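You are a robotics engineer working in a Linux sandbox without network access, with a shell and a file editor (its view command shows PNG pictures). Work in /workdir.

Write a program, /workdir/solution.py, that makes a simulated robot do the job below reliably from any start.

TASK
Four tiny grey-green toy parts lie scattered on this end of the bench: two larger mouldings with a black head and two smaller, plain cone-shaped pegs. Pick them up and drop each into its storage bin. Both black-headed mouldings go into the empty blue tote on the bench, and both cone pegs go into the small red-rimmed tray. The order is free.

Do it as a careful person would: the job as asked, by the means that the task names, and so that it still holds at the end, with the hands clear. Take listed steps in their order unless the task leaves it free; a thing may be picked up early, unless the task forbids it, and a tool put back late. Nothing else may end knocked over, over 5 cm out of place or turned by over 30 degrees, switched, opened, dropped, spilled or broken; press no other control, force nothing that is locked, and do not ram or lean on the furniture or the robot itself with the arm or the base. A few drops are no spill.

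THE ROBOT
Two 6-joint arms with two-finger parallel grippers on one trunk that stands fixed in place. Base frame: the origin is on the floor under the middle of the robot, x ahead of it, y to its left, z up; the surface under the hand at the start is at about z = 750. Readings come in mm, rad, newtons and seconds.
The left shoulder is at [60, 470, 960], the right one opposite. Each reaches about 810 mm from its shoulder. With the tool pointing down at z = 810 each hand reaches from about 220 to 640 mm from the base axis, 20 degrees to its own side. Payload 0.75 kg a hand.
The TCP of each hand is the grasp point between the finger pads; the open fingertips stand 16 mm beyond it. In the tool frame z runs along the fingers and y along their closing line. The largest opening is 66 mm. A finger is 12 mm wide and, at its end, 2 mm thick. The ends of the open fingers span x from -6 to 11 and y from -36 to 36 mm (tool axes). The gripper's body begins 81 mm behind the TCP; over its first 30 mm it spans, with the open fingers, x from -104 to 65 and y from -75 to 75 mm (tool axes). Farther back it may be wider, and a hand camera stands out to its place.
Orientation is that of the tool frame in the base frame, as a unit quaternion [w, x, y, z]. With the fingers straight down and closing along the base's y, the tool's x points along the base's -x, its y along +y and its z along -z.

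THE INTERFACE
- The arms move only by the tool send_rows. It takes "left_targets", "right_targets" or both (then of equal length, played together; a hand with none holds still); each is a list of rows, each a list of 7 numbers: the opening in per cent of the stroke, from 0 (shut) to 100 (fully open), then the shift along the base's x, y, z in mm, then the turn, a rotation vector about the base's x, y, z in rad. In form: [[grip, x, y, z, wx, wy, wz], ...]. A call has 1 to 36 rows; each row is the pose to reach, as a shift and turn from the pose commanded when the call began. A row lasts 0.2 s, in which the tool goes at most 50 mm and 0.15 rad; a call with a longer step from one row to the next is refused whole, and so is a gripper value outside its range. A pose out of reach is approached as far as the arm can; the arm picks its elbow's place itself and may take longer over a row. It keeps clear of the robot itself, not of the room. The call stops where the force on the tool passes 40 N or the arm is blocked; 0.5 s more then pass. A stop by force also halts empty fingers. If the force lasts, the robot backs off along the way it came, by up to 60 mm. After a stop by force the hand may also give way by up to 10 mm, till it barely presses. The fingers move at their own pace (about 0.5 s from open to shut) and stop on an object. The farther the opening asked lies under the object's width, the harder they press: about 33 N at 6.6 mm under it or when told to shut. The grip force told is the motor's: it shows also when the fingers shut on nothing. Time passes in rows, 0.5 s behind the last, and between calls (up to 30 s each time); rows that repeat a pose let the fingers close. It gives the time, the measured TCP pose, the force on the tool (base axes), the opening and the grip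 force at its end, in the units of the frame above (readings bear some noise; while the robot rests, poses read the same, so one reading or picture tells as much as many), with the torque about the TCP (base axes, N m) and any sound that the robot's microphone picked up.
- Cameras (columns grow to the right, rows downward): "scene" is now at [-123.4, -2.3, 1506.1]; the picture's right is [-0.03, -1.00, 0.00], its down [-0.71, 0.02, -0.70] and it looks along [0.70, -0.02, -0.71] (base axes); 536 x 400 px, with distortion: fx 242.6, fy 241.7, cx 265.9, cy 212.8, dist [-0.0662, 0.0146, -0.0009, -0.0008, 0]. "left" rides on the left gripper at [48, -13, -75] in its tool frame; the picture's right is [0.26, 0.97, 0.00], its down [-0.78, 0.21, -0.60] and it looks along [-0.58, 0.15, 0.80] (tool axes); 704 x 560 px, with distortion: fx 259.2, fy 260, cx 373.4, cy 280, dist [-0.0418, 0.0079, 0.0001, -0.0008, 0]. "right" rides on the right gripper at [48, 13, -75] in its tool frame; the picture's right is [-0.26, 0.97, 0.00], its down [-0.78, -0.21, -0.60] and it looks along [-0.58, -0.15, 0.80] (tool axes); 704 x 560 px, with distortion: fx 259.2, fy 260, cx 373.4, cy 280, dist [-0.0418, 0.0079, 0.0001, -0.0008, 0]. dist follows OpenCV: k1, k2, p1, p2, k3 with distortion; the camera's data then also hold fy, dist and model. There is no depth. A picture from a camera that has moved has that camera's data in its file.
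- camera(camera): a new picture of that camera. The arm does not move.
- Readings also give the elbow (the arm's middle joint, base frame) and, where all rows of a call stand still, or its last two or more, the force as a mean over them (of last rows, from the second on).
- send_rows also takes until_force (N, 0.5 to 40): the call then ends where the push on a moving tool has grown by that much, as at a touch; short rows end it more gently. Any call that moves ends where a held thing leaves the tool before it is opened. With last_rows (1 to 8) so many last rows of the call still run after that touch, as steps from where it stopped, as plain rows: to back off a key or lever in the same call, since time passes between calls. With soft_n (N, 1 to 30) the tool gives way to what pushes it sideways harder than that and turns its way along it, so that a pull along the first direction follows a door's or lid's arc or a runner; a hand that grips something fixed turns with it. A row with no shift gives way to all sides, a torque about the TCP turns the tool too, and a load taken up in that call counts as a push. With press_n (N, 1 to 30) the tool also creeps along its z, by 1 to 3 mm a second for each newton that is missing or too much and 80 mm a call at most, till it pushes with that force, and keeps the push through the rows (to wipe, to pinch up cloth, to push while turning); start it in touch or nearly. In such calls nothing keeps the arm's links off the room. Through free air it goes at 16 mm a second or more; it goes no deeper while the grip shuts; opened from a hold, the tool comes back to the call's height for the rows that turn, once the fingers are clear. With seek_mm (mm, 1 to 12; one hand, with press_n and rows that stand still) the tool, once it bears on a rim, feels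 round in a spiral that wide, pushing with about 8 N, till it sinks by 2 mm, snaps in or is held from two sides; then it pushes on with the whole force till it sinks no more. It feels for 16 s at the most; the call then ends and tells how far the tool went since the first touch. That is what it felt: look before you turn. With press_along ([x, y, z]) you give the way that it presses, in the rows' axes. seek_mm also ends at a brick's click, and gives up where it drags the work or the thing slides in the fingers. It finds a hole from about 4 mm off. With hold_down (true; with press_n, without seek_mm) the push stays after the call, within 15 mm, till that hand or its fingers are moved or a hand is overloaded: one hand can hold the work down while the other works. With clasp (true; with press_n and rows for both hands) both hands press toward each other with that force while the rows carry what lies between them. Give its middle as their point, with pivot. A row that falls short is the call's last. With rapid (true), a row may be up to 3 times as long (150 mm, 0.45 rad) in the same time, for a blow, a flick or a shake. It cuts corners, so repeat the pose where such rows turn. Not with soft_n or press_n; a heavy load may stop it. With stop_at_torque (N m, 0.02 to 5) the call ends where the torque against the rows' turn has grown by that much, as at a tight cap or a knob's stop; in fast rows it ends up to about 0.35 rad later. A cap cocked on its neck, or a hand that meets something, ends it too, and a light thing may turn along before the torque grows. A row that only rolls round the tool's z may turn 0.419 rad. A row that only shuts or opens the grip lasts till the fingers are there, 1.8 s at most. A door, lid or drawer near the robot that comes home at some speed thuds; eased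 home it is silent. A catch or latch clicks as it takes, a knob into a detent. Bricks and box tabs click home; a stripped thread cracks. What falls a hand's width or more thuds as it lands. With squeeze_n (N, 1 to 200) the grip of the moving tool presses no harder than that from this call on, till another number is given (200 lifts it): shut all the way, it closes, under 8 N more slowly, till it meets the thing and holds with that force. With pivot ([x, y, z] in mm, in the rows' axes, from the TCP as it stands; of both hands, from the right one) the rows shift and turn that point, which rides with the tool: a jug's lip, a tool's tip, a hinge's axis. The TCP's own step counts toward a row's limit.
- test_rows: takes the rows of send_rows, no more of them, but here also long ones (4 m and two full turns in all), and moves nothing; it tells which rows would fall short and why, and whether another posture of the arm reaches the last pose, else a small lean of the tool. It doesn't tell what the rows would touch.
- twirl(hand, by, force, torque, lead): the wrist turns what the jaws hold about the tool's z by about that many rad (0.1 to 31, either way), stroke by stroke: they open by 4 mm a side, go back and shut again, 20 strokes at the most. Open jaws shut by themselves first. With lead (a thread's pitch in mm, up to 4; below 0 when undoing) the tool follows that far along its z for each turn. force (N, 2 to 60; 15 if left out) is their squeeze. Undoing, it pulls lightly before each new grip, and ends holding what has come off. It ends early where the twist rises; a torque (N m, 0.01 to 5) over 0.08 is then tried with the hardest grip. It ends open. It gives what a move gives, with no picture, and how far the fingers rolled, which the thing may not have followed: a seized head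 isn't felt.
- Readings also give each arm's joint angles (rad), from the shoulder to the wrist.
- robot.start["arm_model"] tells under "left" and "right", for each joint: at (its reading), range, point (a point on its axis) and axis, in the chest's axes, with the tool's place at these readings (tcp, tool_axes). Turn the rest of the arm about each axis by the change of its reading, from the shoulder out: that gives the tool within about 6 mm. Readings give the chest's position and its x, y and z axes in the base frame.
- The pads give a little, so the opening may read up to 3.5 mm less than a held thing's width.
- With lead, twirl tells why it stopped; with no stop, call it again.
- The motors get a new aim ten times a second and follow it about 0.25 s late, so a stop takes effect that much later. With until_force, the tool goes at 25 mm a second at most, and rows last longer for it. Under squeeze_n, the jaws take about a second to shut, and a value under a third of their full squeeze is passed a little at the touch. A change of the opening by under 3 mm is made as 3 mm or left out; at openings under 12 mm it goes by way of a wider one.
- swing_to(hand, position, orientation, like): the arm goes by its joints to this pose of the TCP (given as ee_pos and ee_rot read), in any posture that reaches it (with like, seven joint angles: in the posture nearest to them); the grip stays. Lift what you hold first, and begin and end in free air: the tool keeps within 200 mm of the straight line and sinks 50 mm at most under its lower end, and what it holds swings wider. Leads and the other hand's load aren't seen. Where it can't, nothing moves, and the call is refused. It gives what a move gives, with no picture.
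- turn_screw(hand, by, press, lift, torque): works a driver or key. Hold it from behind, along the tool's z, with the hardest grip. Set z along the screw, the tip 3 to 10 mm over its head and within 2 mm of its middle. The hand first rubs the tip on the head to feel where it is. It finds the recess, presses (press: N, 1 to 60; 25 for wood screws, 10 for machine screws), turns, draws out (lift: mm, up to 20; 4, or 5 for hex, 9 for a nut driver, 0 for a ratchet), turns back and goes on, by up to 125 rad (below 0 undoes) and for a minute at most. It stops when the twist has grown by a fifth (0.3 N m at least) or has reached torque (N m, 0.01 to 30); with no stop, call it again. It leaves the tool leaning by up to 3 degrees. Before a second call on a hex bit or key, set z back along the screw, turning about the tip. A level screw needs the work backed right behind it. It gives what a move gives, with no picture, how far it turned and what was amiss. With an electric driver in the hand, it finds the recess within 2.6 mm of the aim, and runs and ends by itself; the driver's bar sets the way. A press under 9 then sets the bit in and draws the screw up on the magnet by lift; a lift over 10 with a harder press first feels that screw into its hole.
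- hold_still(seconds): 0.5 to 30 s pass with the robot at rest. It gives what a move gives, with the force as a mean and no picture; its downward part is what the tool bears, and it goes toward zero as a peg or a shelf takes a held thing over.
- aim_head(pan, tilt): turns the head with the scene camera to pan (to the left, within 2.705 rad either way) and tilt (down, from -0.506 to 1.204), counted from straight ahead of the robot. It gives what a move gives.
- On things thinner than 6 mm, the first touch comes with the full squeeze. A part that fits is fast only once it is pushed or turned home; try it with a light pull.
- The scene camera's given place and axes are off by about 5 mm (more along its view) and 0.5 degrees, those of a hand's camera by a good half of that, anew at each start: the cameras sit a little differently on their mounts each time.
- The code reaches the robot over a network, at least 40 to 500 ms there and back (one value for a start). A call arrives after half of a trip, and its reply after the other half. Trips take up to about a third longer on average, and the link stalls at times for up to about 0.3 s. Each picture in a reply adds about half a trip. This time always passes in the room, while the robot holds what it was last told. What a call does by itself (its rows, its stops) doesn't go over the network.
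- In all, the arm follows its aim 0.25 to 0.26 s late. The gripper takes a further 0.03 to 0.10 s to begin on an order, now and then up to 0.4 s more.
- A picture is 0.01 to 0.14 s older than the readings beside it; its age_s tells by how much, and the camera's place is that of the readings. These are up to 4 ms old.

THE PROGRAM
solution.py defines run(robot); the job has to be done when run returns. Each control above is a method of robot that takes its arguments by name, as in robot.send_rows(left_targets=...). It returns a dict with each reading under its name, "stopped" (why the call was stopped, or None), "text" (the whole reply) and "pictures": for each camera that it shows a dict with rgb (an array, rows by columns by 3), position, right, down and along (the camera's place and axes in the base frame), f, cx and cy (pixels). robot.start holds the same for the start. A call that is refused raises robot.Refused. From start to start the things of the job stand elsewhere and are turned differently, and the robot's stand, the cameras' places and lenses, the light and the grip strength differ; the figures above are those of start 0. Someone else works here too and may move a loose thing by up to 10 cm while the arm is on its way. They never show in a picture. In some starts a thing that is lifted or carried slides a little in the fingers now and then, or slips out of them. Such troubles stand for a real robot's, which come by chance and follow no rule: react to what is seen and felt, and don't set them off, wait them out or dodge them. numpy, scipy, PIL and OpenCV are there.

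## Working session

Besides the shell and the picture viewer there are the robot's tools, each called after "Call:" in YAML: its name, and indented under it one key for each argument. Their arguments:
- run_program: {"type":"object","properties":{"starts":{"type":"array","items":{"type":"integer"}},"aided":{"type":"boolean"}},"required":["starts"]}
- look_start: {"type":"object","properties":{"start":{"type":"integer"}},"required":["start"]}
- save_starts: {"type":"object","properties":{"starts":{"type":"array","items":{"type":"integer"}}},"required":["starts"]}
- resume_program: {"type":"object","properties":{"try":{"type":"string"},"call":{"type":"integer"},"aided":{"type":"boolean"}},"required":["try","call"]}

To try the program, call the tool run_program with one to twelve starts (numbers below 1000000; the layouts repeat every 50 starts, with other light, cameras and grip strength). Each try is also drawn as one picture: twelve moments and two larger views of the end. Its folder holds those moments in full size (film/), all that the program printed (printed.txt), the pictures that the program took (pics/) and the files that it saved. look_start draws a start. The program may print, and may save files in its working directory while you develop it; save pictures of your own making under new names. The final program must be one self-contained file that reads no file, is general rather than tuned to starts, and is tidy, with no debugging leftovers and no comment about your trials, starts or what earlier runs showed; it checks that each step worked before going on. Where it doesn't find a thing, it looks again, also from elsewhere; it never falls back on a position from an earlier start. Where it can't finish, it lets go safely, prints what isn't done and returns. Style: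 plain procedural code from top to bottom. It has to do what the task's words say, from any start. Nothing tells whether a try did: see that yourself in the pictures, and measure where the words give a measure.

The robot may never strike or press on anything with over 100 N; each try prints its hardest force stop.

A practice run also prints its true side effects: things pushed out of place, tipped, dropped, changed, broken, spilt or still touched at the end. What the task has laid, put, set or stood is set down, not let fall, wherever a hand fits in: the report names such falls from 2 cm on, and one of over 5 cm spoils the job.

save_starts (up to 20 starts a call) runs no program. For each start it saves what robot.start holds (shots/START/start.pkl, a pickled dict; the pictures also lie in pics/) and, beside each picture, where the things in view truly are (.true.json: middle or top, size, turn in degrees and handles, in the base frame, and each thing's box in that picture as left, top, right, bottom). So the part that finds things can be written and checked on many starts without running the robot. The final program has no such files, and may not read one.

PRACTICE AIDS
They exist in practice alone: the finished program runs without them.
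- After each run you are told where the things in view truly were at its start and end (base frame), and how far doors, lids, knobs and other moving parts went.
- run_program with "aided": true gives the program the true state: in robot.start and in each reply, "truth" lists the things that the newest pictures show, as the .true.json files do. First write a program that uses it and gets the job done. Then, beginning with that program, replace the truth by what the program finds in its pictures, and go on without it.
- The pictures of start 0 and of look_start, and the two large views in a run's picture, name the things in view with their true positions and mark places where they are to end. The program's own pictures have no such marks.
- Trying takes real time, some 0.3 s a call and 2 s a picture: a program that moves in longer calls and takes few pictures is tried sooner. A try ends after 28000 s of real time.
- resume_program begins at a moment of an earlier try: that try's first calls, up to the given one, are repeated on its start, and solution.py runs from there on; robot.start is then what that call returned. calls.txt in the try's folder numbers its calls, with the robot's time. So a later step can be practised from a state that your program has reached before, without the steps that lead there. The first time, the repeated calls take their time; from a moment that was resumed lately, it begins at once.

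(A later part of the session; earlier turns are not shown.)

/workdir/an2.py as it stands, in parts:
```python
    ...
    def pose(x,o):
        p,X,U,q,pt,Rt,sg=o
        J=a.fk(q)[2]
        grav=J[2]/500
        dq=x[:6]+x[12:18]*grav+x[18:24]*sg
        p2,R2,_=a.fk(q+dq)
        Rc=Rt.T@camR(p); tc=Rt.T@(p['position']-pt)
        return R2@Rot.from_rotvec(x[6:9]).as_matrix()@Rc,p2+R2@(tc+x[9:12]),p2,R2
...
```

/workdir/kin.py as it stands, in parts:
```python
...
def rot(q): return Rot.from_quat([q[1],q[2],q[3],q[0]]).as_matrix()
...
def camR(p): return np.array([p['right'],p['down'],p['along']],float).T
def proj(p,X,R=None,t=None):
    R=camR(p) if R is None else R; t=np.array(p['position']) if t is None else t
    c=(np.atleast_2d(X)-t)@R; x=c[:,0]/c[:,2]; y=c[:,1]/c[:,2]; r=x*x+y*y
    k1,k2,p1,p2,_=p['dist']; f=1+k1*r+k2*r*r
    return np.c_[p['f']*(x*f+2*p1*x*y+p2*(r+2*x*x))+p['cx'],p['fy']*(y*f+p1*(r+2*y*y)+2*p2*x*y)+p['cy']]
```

```bash
cd /workdir; cat > an3.py <<'E'
import pickle,sys
from kin import *
T=[]
for run in sys.argv[1:]:
  L=pickle.load(open(run+'/log.pkl','rb')); st=L[0][2]
  for h in('right','left'):
    P=[]
    for tag,hh,r,c in L[1:]:
        if hh!=h: continue
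        if tag!='pic': last=r; continue
        if h in r['pictures']: P.append((r['pictures'][h],last))
    row=[]
    for p,last in (P[-5],P[-3],P[-1]):
        pt=np.array(last[h+'_ee_pos']);Rt=rot(last[h+'_ee_rot']); w=last[h+'_grip_width']
        print(h,w,Rt.T@(p['position']-pt),p['f'],p['cx'],p['cy'])
        im=cv2.resize((255*(p['rgb'][180:300,280:490,::-1]/255.)**0.6).astype(np.uint8),None,fx=3,fy=3,interpolation=cv2.INTER_CUBIC)
        for s in(-1,1):
            for x,z,col in((0,16,(0,0,255)),(6,16,(0,255,0)),(-6,16,(255,0,0)),(0,0,(0,255,255))):
                u=(proj(p,pt+Rt@[x,s*w/2,z])[0]+.5-[280,180])*3
                cv2.circle(im,tuple(int(a) for a in u),2,col,-1)
        row.append(im)
    T.append(np.hstack(row))
cv2.imwrite('v.png',np.vstack(T))
E
python3 an3.py runs/004_start0 runs/004_start4
```

```text
right 66.0 [ 48.85777839  14.04737534 -74.35817868] 259.2 373.4 280.0
right 29.9 [ 49.05340272  12.79727687 -74.2959177 ] 259.2 373.4 280.0
right 0.0 [ 49.13050526  13.19224346 -73.89349204] 259.2 373.4 280.0
left 66.0 [ 48.68431385 -12.44758637 -75.11847428] 259.2 373.4 280.0
left 29.9 [ 47.45260118 -13.01595626 -74.64231725] 259.2 373.4 280.0
left 0.0 [ 47.60284622 -12.96405203 -74.70603983] 259.2 373.4 280.0
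right 65.9 [ 47.6         12.09562247 -74.40561751] 259.2 373.4 280.0
right 30.0 [ 48.10420112  11.99159777 -73.99944201] 259.2 373.4 280.0
right 0.0 [ 47.95661348  11.99118202 -73.99550511] 259.2 373.4 280.0
left 65.9 [ 48.79710935 -12.0019271  -74.51822505] 259.2 373.4 280.0
left 30.0 [ 48.55158225 -11.99909586 -74.82603531] 259.2 373.4 280.0
left 0.0 [ 48.49953082 -12.00031278 -74.72180407] 259.2 373.4 280.0
```

View /workdir/v.png

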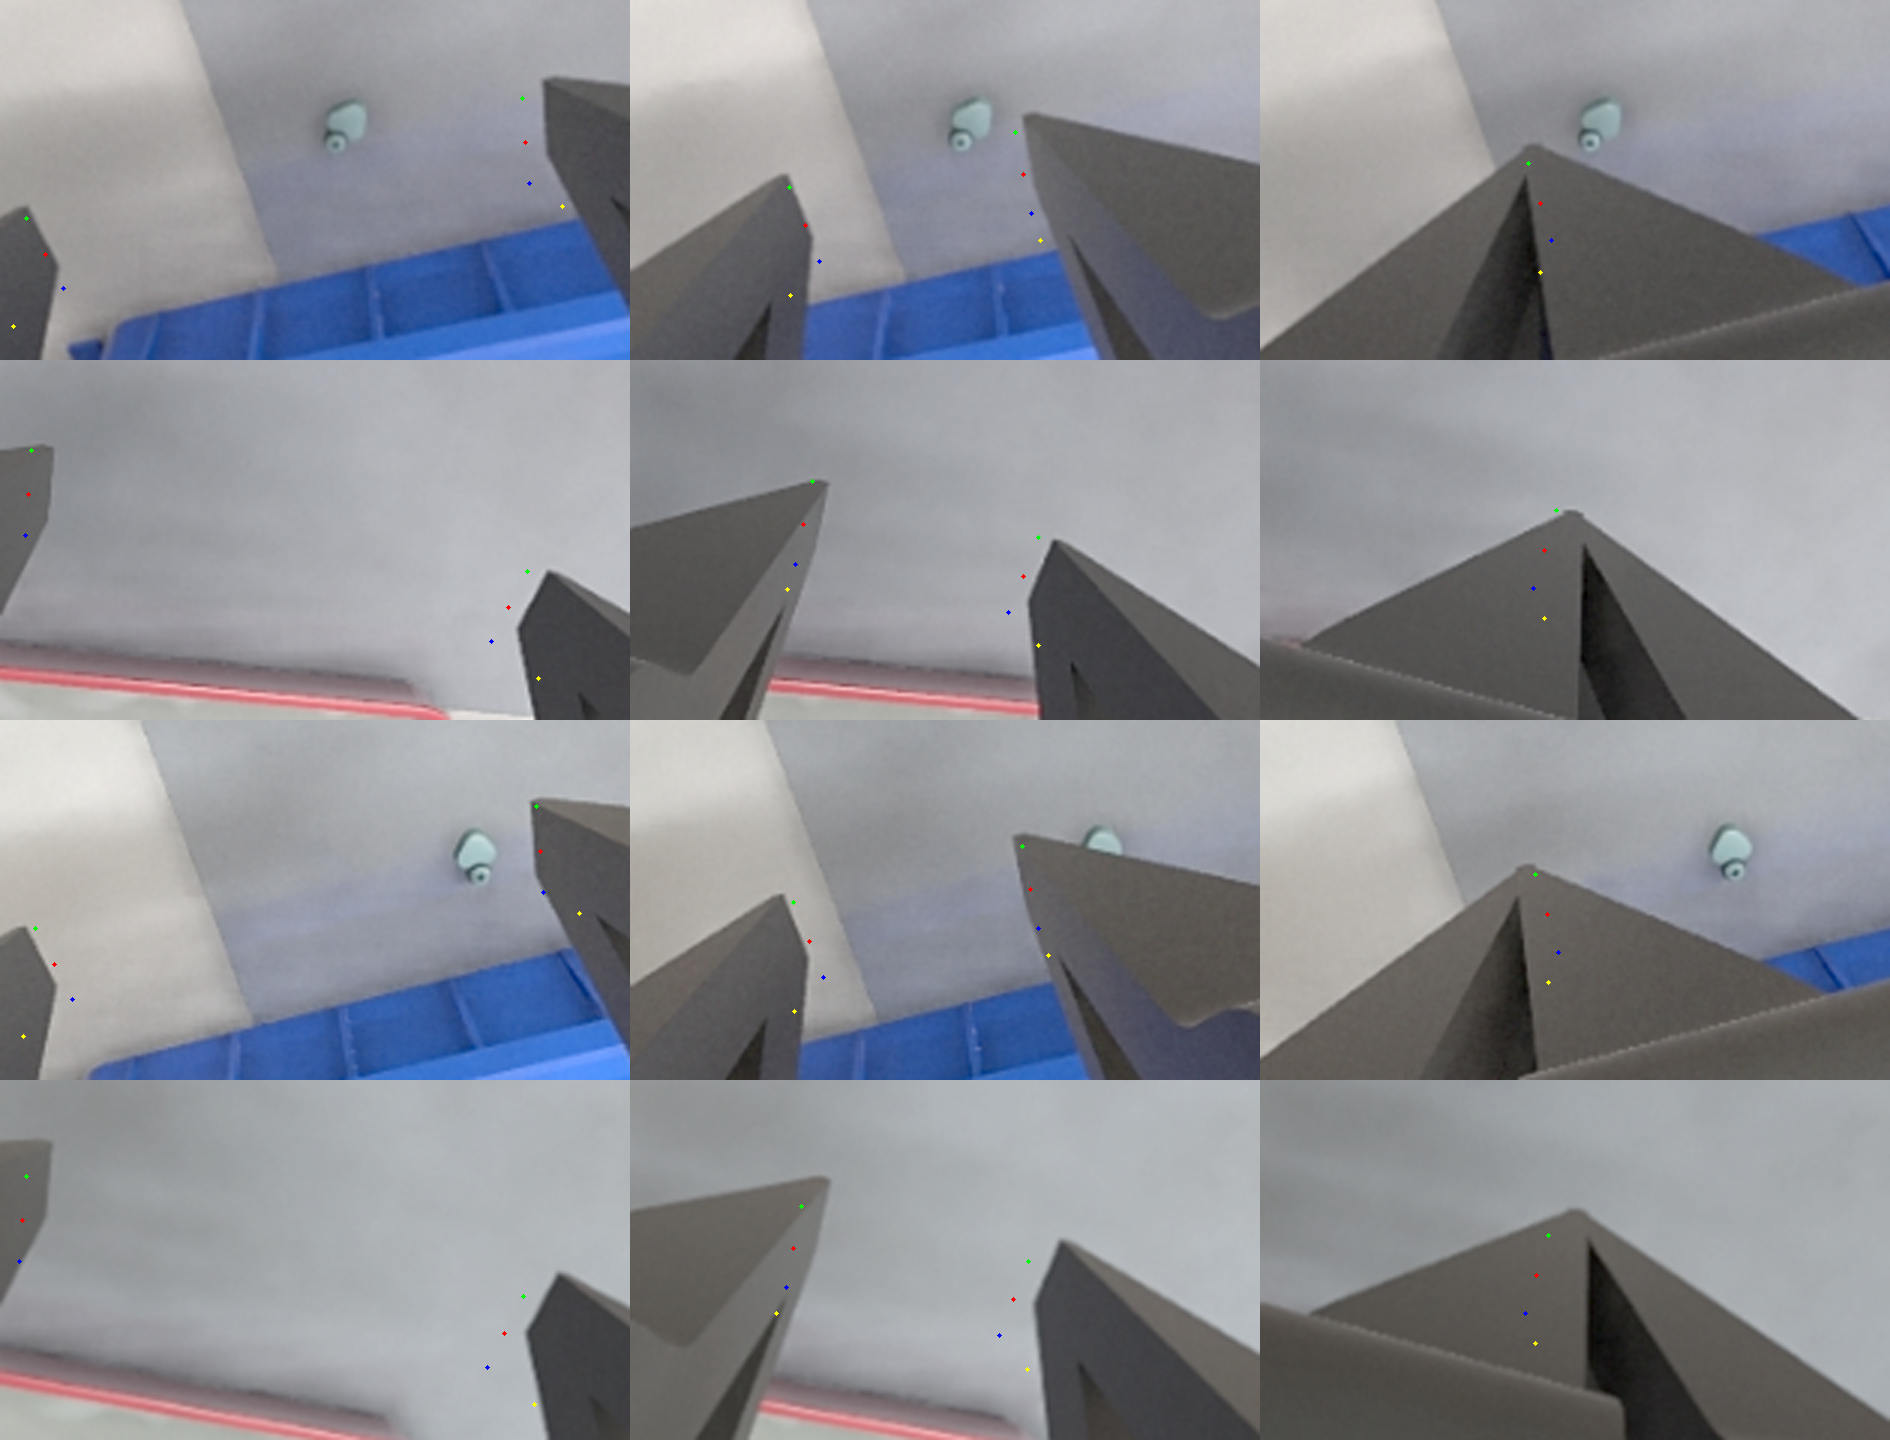

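```bash
cd /workdir; cat > an4.py <<'E'
import pickle,sys,glob
from kin import *
np.set_printoptions(precision=3, suppress=True, linewidth=200)
for s in range(0,40,5):
    d=pickle.load(open(f'shots/{s}/start.pkl','rb'))
    for h in('left','right','scene'):
        p=d['pictures'][h]
        if h=='scene': print(s,h,p['position'],p['f'],p['cx'],p['cy'],p['dist'],p['rgb'].shape); continue
        pt=np.array(d[h+'_ee_pos']);Rt=rot(d[h+'_ee_rot'])
        print(s,h,Rt.T@(p['position']-pt),(Rt.T@camR(p)).T.ravel(),p['f'],p['cx'],p['cy'],p['dist'][0],p['rgb'].shape)
L=pickle.load(open('runs/004_start4/log.pkl','rb'))
P=[r['pictures']['right'] for tag,h,r,c in L[1:] if tag=='pic' and 'right' in r['pictures']]
ims=[(255*(p['rgb'][...,::-1]/255.)**0.5).astype(np.uint8) for p in (P[-5],P[-4],P[-3],P[-1])]
cv2.imwrite('v.png',np.vstack([np.hstack(ims[:2]),np.hstack(ims[2:])]))
E
python3 an4.py
```

```text
0 left [ 47.621 -13.347 -74.497] [ 0.256  0.967 -0.001 -0.774  0.205 -0.599 -0.578  0.154  0.801] 259.2 373.4 280.0 -0.0418 (560, 704, 3)
0 right [ 49.417  13.258 -73.941] [-0.256  0.967  0.001 -0.775 -0.205 -0.598 -0.578 -0.154  0.801] 259.2 373.4 280.0 -0.0418 (560, 704, 3)
0 scene [-123.4   -2.3 1506.1] 242.6 265.9 212.8 [-0.066  0.015 -0.001 -0.001  0.   ] (400, 536, 3)
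5 left [ 48.571 -13.298 -74.622] [ 0.256  0.967  0.002 -0.775  0.206 -0.598 -0.578  0.152  0.802] 259.2 373.4 280.0 -0.0418 (560, 704, 3)
5 right [ 47.746  13.808 -74.286] [-0.256  0.967  0.001 -0.776 -0.205 -0.596 -0.576 -0.153  0.803] 259.2 373.4 280.0 -0.0418 (560, 704, 3)
5 scene [-129.9    1.5 1496.4] 312.2 265.9 212.8 [-0.066  0.015 -0.001 -0.001  0.   ] (400, 536, 3)
10 left [ 47.622 -12.647 -74.492] [ 0.256  0.967 -0.    -0.777  0.206 -0.595 -0.575  0.153  0.804] 259.2 373.4 280.0 -0.0418 (560, 704, 3)
10 right [ 48.944  12.352 -74.137] [-0.256  0.967  0.001 -0.777 -0.205 -0.596 -0.576 -0.153  0.803] 259.2 373.4 280.0 -0.0418 (560, 704, 3)
10 scene [-129.9  -20.3 1500.2] 242.7 265.9 212.8 [-0.066  0.015 -0.001 -0.001  0.   ] (400, 536, 3)
15 left [ 48.673 -12.299 -74.613] [ 0.256  0.967 -0.001 -0.775  0.204 -0.598 -0.578  0.154  0.801] 259.2 373.4 280.0 -0.0418 (560, 704, 3)
15 right [ 47.571  12.101 -74.372] [-0.257  0.966  0.001 -0.776 -0.206 -0.596 -0.576 -0.154  0.803] 259.2 373.4 280.0 -0.0418 (560, 704, 3)
15 scene [-125.5   -5.8 1503. ] 288.5 265.9 212.8 [-0.066  0.015 -0.001 -0.001  0.   ] (400, 536, 3)
20 left [ 48.272 -13.347 -74.697] [ 0.257  0.967  0.001 -0.776  0.207 -0.596 -0.577  0.152  0.803] 259.2 373.4 280.0 -0.0418 (560, 704, 3)
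20 right [ 48.168  13.502 -74.384] [-0.256  0.967  0.001 -0.775 -0.205 -0.598 -0.578 -0.154  0.802] 259.2 373.4 280.0 -0.0418 (560, 704, 3)
20 scene [-132.5   22.3 1497.4] 234.2 265.9 212.8 [-0.066  0.015 -0.001 -0.001  0.   ] (400, 536, 3)
25 left [ 47.499 -12.701 -74.726] [ 0.255  0.967  0.002 -0.777  0.206 -0.595 -0.576  0.15   0.804] 259.2 373.4 280.0 -0.0418 (560, 704, 3)
25 right [ 49.098  12.854 -74.536] [-0.257  0.966  0.001 -0.776 -0.206 -0.597 -0.577 -0.154  0.802] 259.2 373.4 280.0 -0.0418 (560, 704, 3)
25 scene [-128.5   -0.8 1498.2] 305.2 265.9 212.8 [-0.066  0.015 -0.001 -0.001  0.   ] (400, 536, 3)
30 left [ 48.923 -13.048 -74.694] [ 0.254  0.967  0.001 -0.776  0.204 -0.597 -0.577  0.151  0.803] 259.2 373.4 280.0 -0.0418 (560, 704, 3)
30 right [ 47.369  13.249 -74.359] [-0.257  0.966  0.001 -0.775 -0.206 -0.597 -0.577 -0.154  0.802] 259.2 373.4 280.0 -0.0418 (560, 704, 3)
30 scene [-132.8    0.3 1492.8] 297.4 265.9 212.8 [-0.066  0.015 -0.001 -0.001  0.   ] (400, 536, 3)
35 left [ 47.649 -13.501 -74.826] [ 0.256  0.967  0.001 -0.778  0.206 -0.594 -0.574  0.151  0.804] 259.2 373.4 280.0 -0.0418 (560, 704, 3)
35 right [ 48.667  13.952 -74.356] [-0.257  0.966  0.004 -0.777 -0.204 -0.596 -0.575 -0.156  0.803] 259.2 373.4 280.0 -0.0418 (560, 704, 3)
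35 scene [-138.7   -2.3 1486.4] 305.6 265.9 212.8 [-0.066  0.015 -0.001 -0.001  0.   ] (400, 536, 3)
```

View /workdir/v.png

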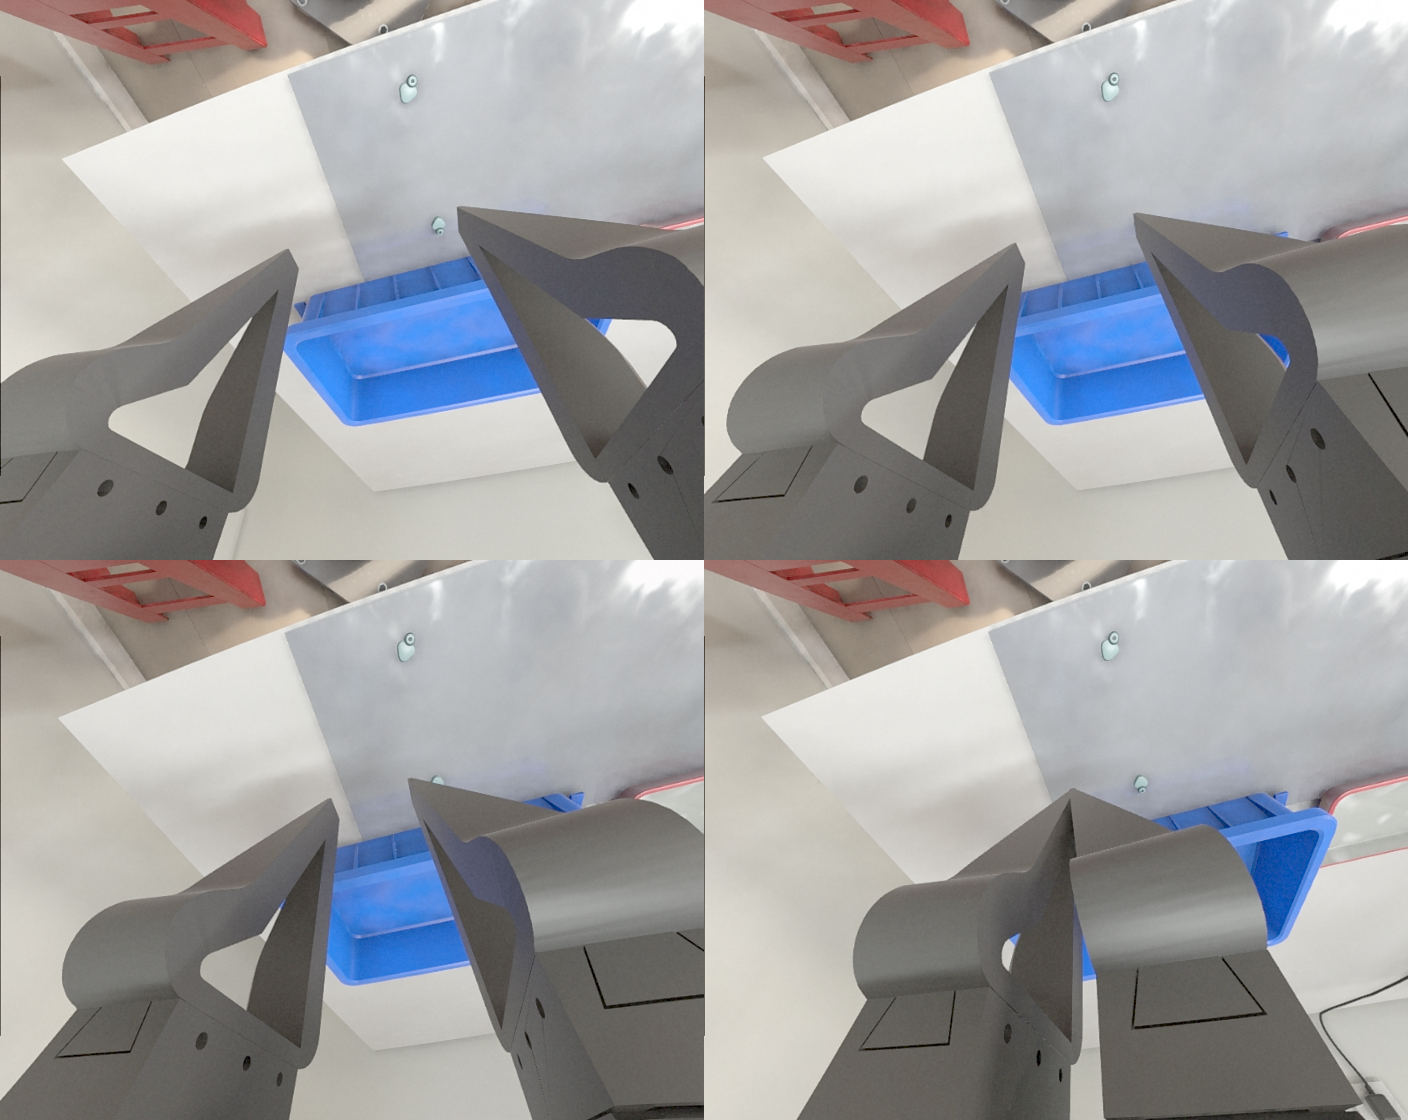

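```bash
cd /workdir; cat > an5.py <<'E'
import pickle,sys,glob
from kin import *
from scipy.optimize import least_squares
np.set_printoptions(precision=1, suppress=True, linewidth=200)
L=pickle.load(open('runs/004_start4/log.pkl','rb'))
p=[r['pictures']['right'] for tag,h,r,c in L[1:] if tag=='pic' and 'right' in r['pictures']][0]
R=np.array([[-0.256,0.967,0.001],[-0.776,-0.205,-0.597],[-0.577,-0.154,0.802]]).T; t=np.array([48,13,-74.5])
def tri(name,s,obs):
    f=lambda x:np.concatenate([proj(p,x+[0,s*w/2,0],R,t)[0]-u for w,u in obs])
    r=least_squares(f,[0,0,-10.]); print(name,r.x,r.fun)
tri('tip+x',-1,[(66,(288,249)),(30,(330,239)),(0,(369,228))])
tri('tip-x',-1,[(66,(298,269)),(30,(339,259))])
tri('tip+x R',1,[(66,(457,207)),(30,(408,219))])
tri('hole apex base',-1,[(66,(234,491)),(30,(301,489))])
tri('base -x corner',-1,[(66,(250,505)),(30,(313,503))])
tri('screw',-1,[(66,(105,487)),(30,(201,481))])
tri('bulge',-1,[(66,(67,410)),(30,(165,405))])
tri('bulge/base inner',-1,[(66,(78,450)),(30,(180,437))])
tri('bulge/base outer',-1,[(30,(77,450)),(0,(164,437))])
tri('bulge/base outer R',1,[(0,(563,390))]*1+[(30,(704,362))])
E
python3 an5.py
```

```text
tip+x [ 7.7  0.5 13.8] [-0.5 -0.1  0.7 -0.8 -0.3  0.9]
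tip-x [-2.1  0.4 14. ] [-0.1 -0.2  0.1  0.2]
tip+x R [ 7.1  0.3 15.7] [ 0.   0.1 -0.  -0.1]
hole apex base [-19.3  -7.3 -56.1] [ 0.1  1.2 -0.1 -1.1]
base -x corner [-28.1  -7.9 -56.9] [ 0.   0.8 -0.  -0.7]
screw [ 11.1  -7.5 -62.8] [ 0.   0.3 -0.  -0.3]
bulge [ 22.7  -8.2 -56.8] [ 0.6  4.5 -0.6 -4.1]
bulge/base inner [ 19.4  -5.8 -60.4] [-0.1 -1.2  0.1  1.1]
bulge/base outer [ 20.7 -21.9 -60.9] [-0.2 -1.9  0.2  1.8]
bulge/base outer R [ 15.8  27.3 -58.3] [-0.5 -3.2  0.4  3. ]
```

```bash
cd /workdir; cat > tips.py <<'E'
import pickle,sys,glob
from kin import *
from scipy.optimize import least_squares
np.set_printoptions(precision=2, suppress=True, linewidth=200)
out=[];T=[]
for s in range(40):
    d=pickle.load(open(f'shots/{s}/start.pkl','rb'))
    for h in('left','right'):
        p=d['pictures'][h]; pt=np.array(d[h+'_ee_pos']);Rt=rot(d[h+'_ee_rot'])
        R=Rt.T@camR(p); t=Rt.T@(p['position']-pt)
        V=cv2.GaussianBlur(p['rgb'].max(2).astype(np.float32),(0,0),0.6)
        U=[];X=[]
        for sg in(-1,1):
            c=np.array([7.5,sg*33,15.5]); u,b=proj(p,np.array([c,[0,sg*33,-15]]),R,t)
            x0,y0=np.round(u).astype(int)-25
            W=cv2.resize(V[y0:y0+51,x0:x0+51],None,fx=4,fy=4,interpolation=cv2.INTER_CUBIC)
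            lo,hi=np.percentile(W,[8,70]); m=(W<lo+0.45*(hi-lo)).astype(np.uint8)
            m=cv2.morphologyEx(m,cv2.MORPH_OPEN,np.ones((5,5)))
            n,lab,st,_=cv2.connectedComponentsWithStats(m); k=1+st[1:,4].argmax()
            P=(np.argwhere(lab==k)[:,::-1]+.5)/4-.5+[x0,y0]
            dd=(u-b)/np.linalg.norm(u-b); e=P[(P@dd).argmax()]
            U.append(e);X.append(c)
            im=cv2.resize(p['rgb'][y0:y0+51,x0:x0+51,::-1],None,fx=2,fy=2); cv2.circle(im,tuple(int(a) for a in (e-[x0,y0]+.5)*2),2,(0,0,255),-1); T.append(im)
        r=least_squares(lambda x:(proj(p,np.array(X),R,t+x)-U).ravel(),np.zeros(3))
        out.append(np.r_[h=='left',r.x,np.linalg.norm(r.fun),t+r.x])
out=np.array(out); g=out[:,4]<2
for k in(0,1): print(k,np.median(out[g&(out[:,0]==k)],0),out[g&(out[:,0]==k)].std(0))
print(out[~g]); print(np.sort(out[:,4]))
cv2.imwrite('v.png',np.vstack([np.hstack(T[i:i+16]) for i in range(0,160,16)]))
E
python3 tips.py
```

```text
0 [  0.    -1.62  -1.34  -0.57   0.42  47.2   12.16 -74.74] [0.   2.17 1.72 2.69 0.34 2.16 1.59 2.69]
1 [  1.    -1.62   1.11   0.59   0.83  46.45 -11.61 -74.01] [0.   3.3  2.54 5.68 0.48 3.3  2.56 5.51]
[[   1.     -3.04   -2.58    1.21   13.54   44.58  -15.93  -73.28]
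 [   1.      4.5    -6.58  -15.18    8.59   53.22  -19.88  -89.79]
 [   0.     12.38    0.91  -27.65   11.47   59.75   13.92 -101.83]
 [   0.     -3.24    0.7     1.18    3.83   45.4    13.26  -73.  ]
 [   1.     -2.8    -5.32  -14.83   12.61   44.82  -17.97  -89.33]
 [   0.     -2.76   -4.07    0.29    3.     45.1    10.09  -73.78]
 [   1.    -10.     -1.65    7.39   13.84   38.93  -14.7   -67.31]
 [   1.     -6.95   -1.58    4.72   23.39   41.07  -15.13  -69.99]
 [   0.     -0.07   -1.      2.08    5.01   47.02   12.01  -72.11]]
[ 0.06  0.06  0.07  0.08  0.08  0.09  0.11  0.11  0.12  0.14  0.14  0.16  0.18  0.18  0.22  0.22  0.26  0.28  0.31  0.35  0.36  0.36  0.37  0.42  0.42  0.42  0.43  0.46  0.48  0.51  0.51  0.51  0.54
  0.56  0.56  0.57  0.57  0.59  0.62  0.62  0.62  0.63  0.64  0.65  0.71  0.71  0.73  0.74  0.77  0.79  0.83  0.87  0.89  0.89  0.98  1.13  1.13  1.2   1.2   1.22  1.27  1.35  1.36  1.39  1.45  1.48
  1.52  1.55  1.56  1.62  1.75  3.    3.83  5.01  8.59 11.47 12.61 13.54 13.84 23.39]
```

View /workdir/v.png

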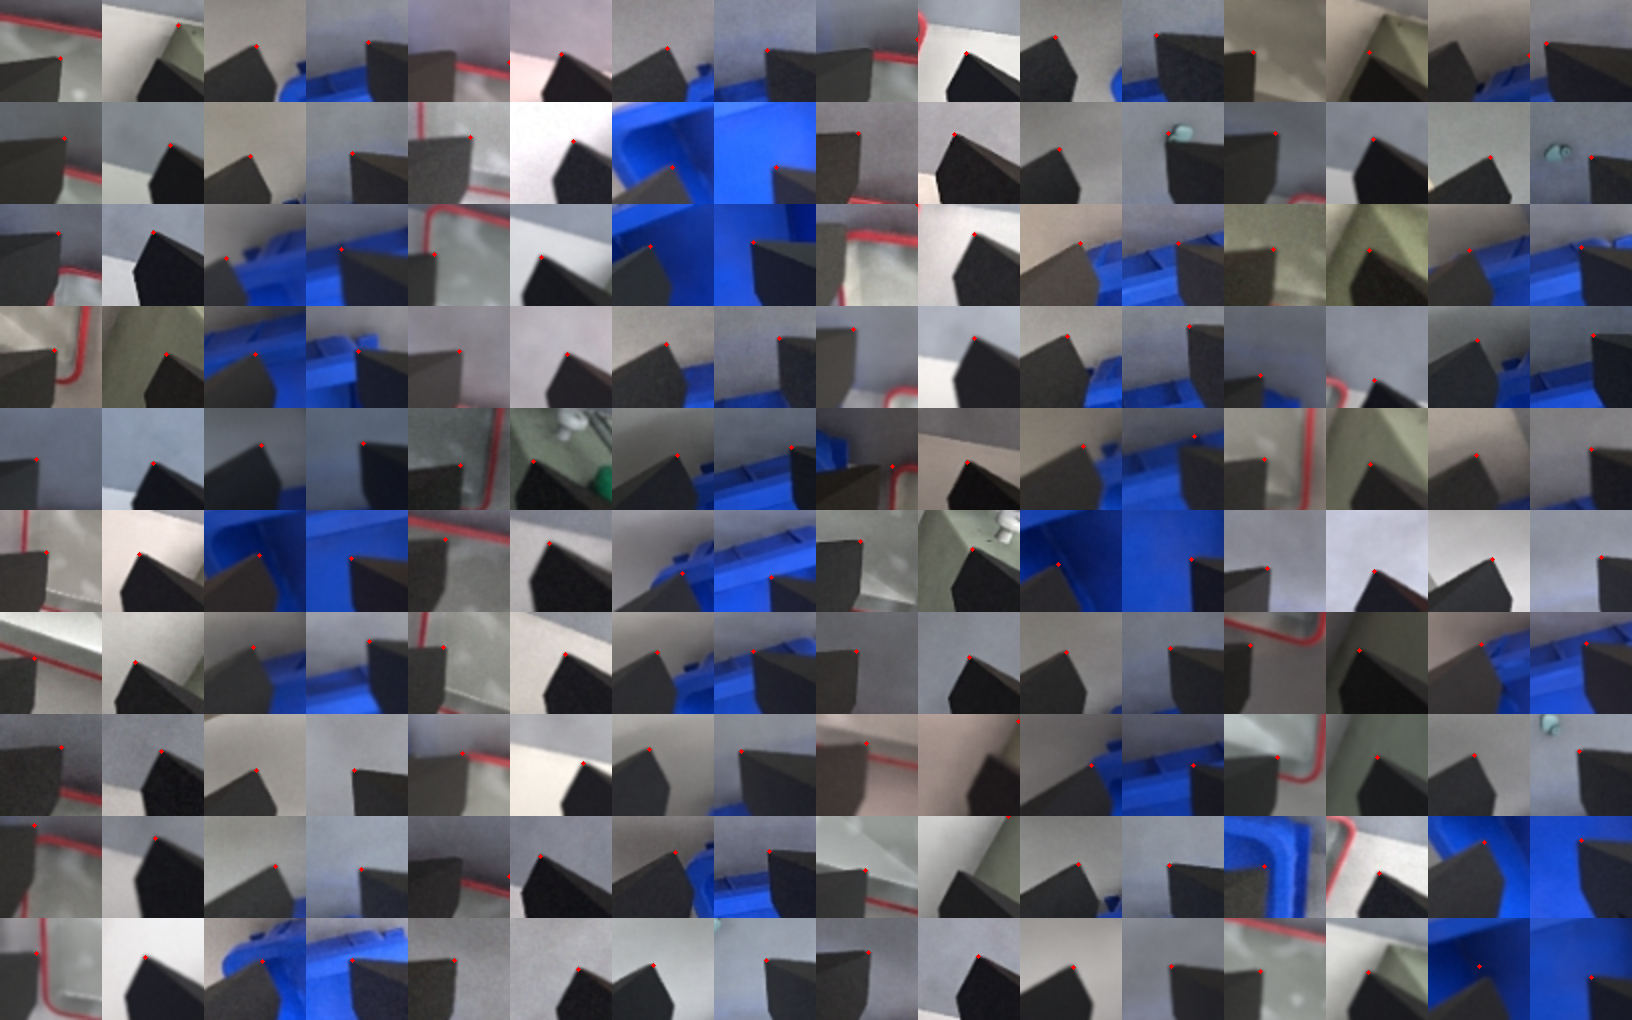

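```bash
cd /workdir; cat > bins0.py <<'E'
import pickle,sys,glob,json
from kin import *
from scipy.optimize import least_squares
np.set_printoptions(precision=1, suppress=True, linewidth=200)
def rays(p,uv):
    K=np.array([[p['f'],0,p['cx']],[0,p['fy'],p['cy']],[0,0,1]])
    n=cv2.undistortPoints(np.asarray(uv,float).reshape(-1,1,2),K,np.array(p['dist'],float)).reshape(-1,2)
    return np.c_[n,np.ones(len(n))]@camR(p).T
def hit(p,d,z): return p['position'][:2]+d[:,:2]*((z-p['position'][2])/d[:,2:])
def sdf(xy,pose,half,r):
    c,s=np.cos(pose[2]),np.sin(pose[2]); q=np.abs((xy-pose[:2])@np.array([[c,-s],[s,c]]))-half+r
    return np.linalg.norm(np.maximum(q,0),axis=-1)+np.minimum(q.max(-1),0)-r
E={'tote':[],'tray':[]};T=[]
for s in range(40):
    d=pickle.load(open(f'shots/{s}/start.pkl','rb')); p=d['pictures']['scene']
    tr={t['name'][-4:]:t['centre'] for t in json.load(open(f'shots/{s}/pics/000_scene.true.json'))['things']}
    I=p['rgb'].astype(np.float32); L=np.log(I+12); im=p['rgb'][...,::-1].copy()
    blue=(I[...,2]-I[...,0]>0.5*I[...,2])&(I[...,2]>50)&(L[...,2]-L[...,1]>0.3)
    blue=cv2.morphologyEx(blue.astype(np.uint8),cv2.MORPH_OPEN,np.ones((3,3)))
    dark=cv2.dilate(((I.max(2)<0.5*np.median(I.max(2)[blue>0]))&(blue==0)).astype(np.uint8),np.ones((3,3)))
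    C=np.vstack([c[:,0] for c in cv2.findContours(blue,cv2.RETR_EXTERNAL,cv2.CHAIN_APPROX_NONE)[0] if len(c)>20])
    C=C[dark[C[:,1],C[:,0]]==0]; im[C[:,1],C[:,0]]=(0,255,255)
    D=rays(p,C); secs=[(hit(p,D,z),np.array([100,155])-i) for z,i in((820,0),(808,0),(790,6),(770,10),(751,14))]
    def f(x):
        r=np.min([sdf(xy,x,h,14) for xy,h in secs],0); return np.where(r>0,r,r*0.4)
    c=(secs[1][0].min(0)+secs[1][0].max(0))/2
    r=least_squares(f,np.r_[c,0],loss='soft_l1',f_scale=2,x_scale=[1,1,.01]); E['tote'].append(np.r_[r.x[:2]-tr['tote'][:2],np.degrees(r.x[2]),np.median(r.fun),np.mean(abs(r.fun)<4)])
    red=(L[...,0]-L[...,1]>0.25)&(L[...,0]-L[...,2]>0.2)&(I[...,0]>70)
    C=np.argwhere(red)[:,::-1]; D=rays(p,C); xy=hit(p,D,773); k=(xy[:,0]>300)&(xy[:,0]<750)&(xy[:,1]>-100)&(xy[:,1]<480)&(D[:,2]<0); xy=xy[k]; C=C[k]; im[C[:,1],C[:,0]]=(0,255,0)
    c=np.percentile(xy,[3,97],axis=0).mean(0)
    r=least_squares(lambda x:sdf(xy,x,np.array([53,98]),12),np.r_[c,0],loss='soft_l1',f_scale=2,x_scale=[1,1,.01]); E['tray'].append(np.r_[r.x[:2]-tr['tray'][:2],np.degrees(r.x[2]),np.median(r.fun),np.mean(abs(r.fun)<4),len(xy)])
    u=proj(p,np.array(tr['tote'])*.6+np.array(tr['tray'])*.4)[0].astype(int); T.append(cv2.resize(im[max(0,u[1]-45):u[1]+45,u[0]-110:u[0]+110],(330,135)))
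print(np.c_[E['tote'],E['tray']]); print(np.mean(E['tote'],0),np.std(E['tote'],0),np.mean(E['tray'],0),np.std(E['tray'],0))
cv2.imwrite('v.png',np.vstack([np.hstack(T[i:i+5]) for i in range(0,40,5)]))
E
python3 bins0.py
```

```text
[[  2.3  -2.7   0.4  -1.1   0.9   0.5  -6.6  -0.7  -0.3   0.9 162. ]
 [ -9.5  -1.    0.4  -2.3   0.9  -4.4  -5.3   0.1  -0.5   0.8 242. ]
 [ 22.3   4.9  -0.7  -0.7   0.9  25.6   9.9   0.    0.9   0.8 198. ]
 [ -4.4   3.7  -0.8  -1.9   0.8  -0.    1.7  -0.3  -0.9   0.7 444. ]
 [  1.7   7.5   0.8  -1.8   0.8  -0.5   4.4   0.   -0.6   0.7 274. ]
 [  9.3   1.5   0.9  -1.1   0.9   7.2   0.7   0.5  -0.7   0.9 330. ]
 [  5.6  10.6   1.7  -1.5   0.8   2.6   9.    0.2  -0.2   0.9 146. ]
 [  6.3  -3.2   1.2  -1.5   0.8   2.7  -6.4   0.5  -0.3   0.8 183. ]
 [-14.4   1.   -2.4  -1.8   0.7  -5.1  -0.6   0.4   0.1   0.8 283. ]
 [ -7.2   0.5   0.1  -1.9   0.9  -9.   -3.2  -0.   -0.7   0.8 306. ]
 [ 17.6  -0.1   1.   -1.1   0.9  16.2  -3.4  -0.2  -0.2   0.6 194. ]
 [ 16.9  -0.5  -0.1  -0.1   0.8  15.8   5.4  -0.2   0.9   0.7 253. ]
 [ -7.9  -7.2  -3.3  -1.5   0.9  -6.3 -12.   -0.7  -0.9   0.5 192. ]
 [  6.8   9.1   0.5  -1.1   0.8   2.9   4.8  -0.1  -0.4   0.7 201. ]
 [ -4.5  16.6  -0.3  -1.3   0.8  -6.4  10.4  -1.3  -0.8   0.7 184. ]
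 [-13.9   7.7  -3.3  -1.    0.7  -1.3   8.9  -0.5   0.3   0.9 226. ]
 [  0.9   4.   -0.3  -1.1   0.9  -0.9   0.1  -0.2  -0.6   1.  143. ]
 [  2.8  -5.8  -1.9  -1.9   0.8   7.4  -5.4  -0.2  -0.1   0.8 258. ]
 [ -5.3  -8.7   1.5  -1.8   0.9  -3.9 -13.4  -0.1  -0.5   0.8 169. ]
 [-14.4   1.3   0.5  -1.6   0.8 -18.1  -7.5  -0.2  -1.2   0.7 238. ]
 [ 24.7 168.9 -16.  132.    0.1  10.2  -4.9  -0.5  -0.6   0.8 147. ]
 [ -3.9   1.4  -0.4  -2.    1.    0.6  -2.8  -0.5  -0.6   0.8 298. ]
 [  0.3   3.1   0.8  -2.    0.9  -1.2  -2.9  -0.3  -0.9   0.8 254. ]
 [ -2.8   3.8  -0.2  -1.9   0.8 -12.8  -1.   -0.1  -0.5   0.6 200. ]
 [-10.1   8.   -2.8  -1.6   0.8  -8.1   4.5  -0.   -1.    0.8 228. ]
 [-13.3   5.2  -0.1  -1.7   0.9  -9.9   1.9   0.   -0.4   0.9 335. ]
 [  6.   15.4   0.7  -0.9   0.8   3.7  15.2   0.2  -0.1   0.8 222. ]
 [ 12.7   4.    0.3  -0.8   0.9  12.2   3.4  -0.1   0.3   0.6 272. ]
 [  1.8   4.3   0.9  -2.    0.8   3.6  -0.8  -0.5  -0.6   0.9 149. ]
 [  6.1   2.6   2.   -1.7   0.9   5.3  -3.   -0.3  -0.3   0.8 135. ]
 [ -0.9   5.7   0.9  -1.2   0.9  -3.4   0.1   0.1  -1.5   0.7 296. ]
 [  2.9   0.6   1.4  -1.4   0.8   2.4  -1.8  -0.2  -0.2   0.9 186. ]
 [  6.2   8.2  -0.2  -0.9   0.8   5.4   5.7  -0.9  -0.2   0.7 179. ]
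 [  1.5   5.1   0.3  -1.6   0.9   2.8   1.    0.6  -0.7   0.8 281. ]
 [ 11.9   8.9   1.   -0.9   0.8   8.    9.1  -0.3   0.1   0.8 177. ]
 [ -6.8 -11.5   0.8  -1.6   0.9  -5.4 -14.3  -0.4  -0.5   0.8 324. ]
 [ -5.   -0.7  -1.4  -1.5   0.9  -1.   -1.9  -0.5  -0.4   0.8 281. ]
 [ -0.6   9.1   2.2  -2.1   0.7  -2.9   4.4  -0.8  -0.5   0.8 123. ]
 [  5.1   2.5   1.5  -1.3   0.8  -0.3   0.8   0.2  -0.3   0.8 175. ]
 [  1.5   8.9   0.6  -1.9   0.9   4.9   4.8  -0.7  -1.    0.8 348. ]]
[ 1.2  7.3 -0.3  1.9  0.8] [ 9.5 26.5  2.8 20.8  0.1] [  1.    0.2  -0.2  -0.4   0.8 230.9] [ 8.1  6.5  0.4  0.5  0.1 69.9]
```

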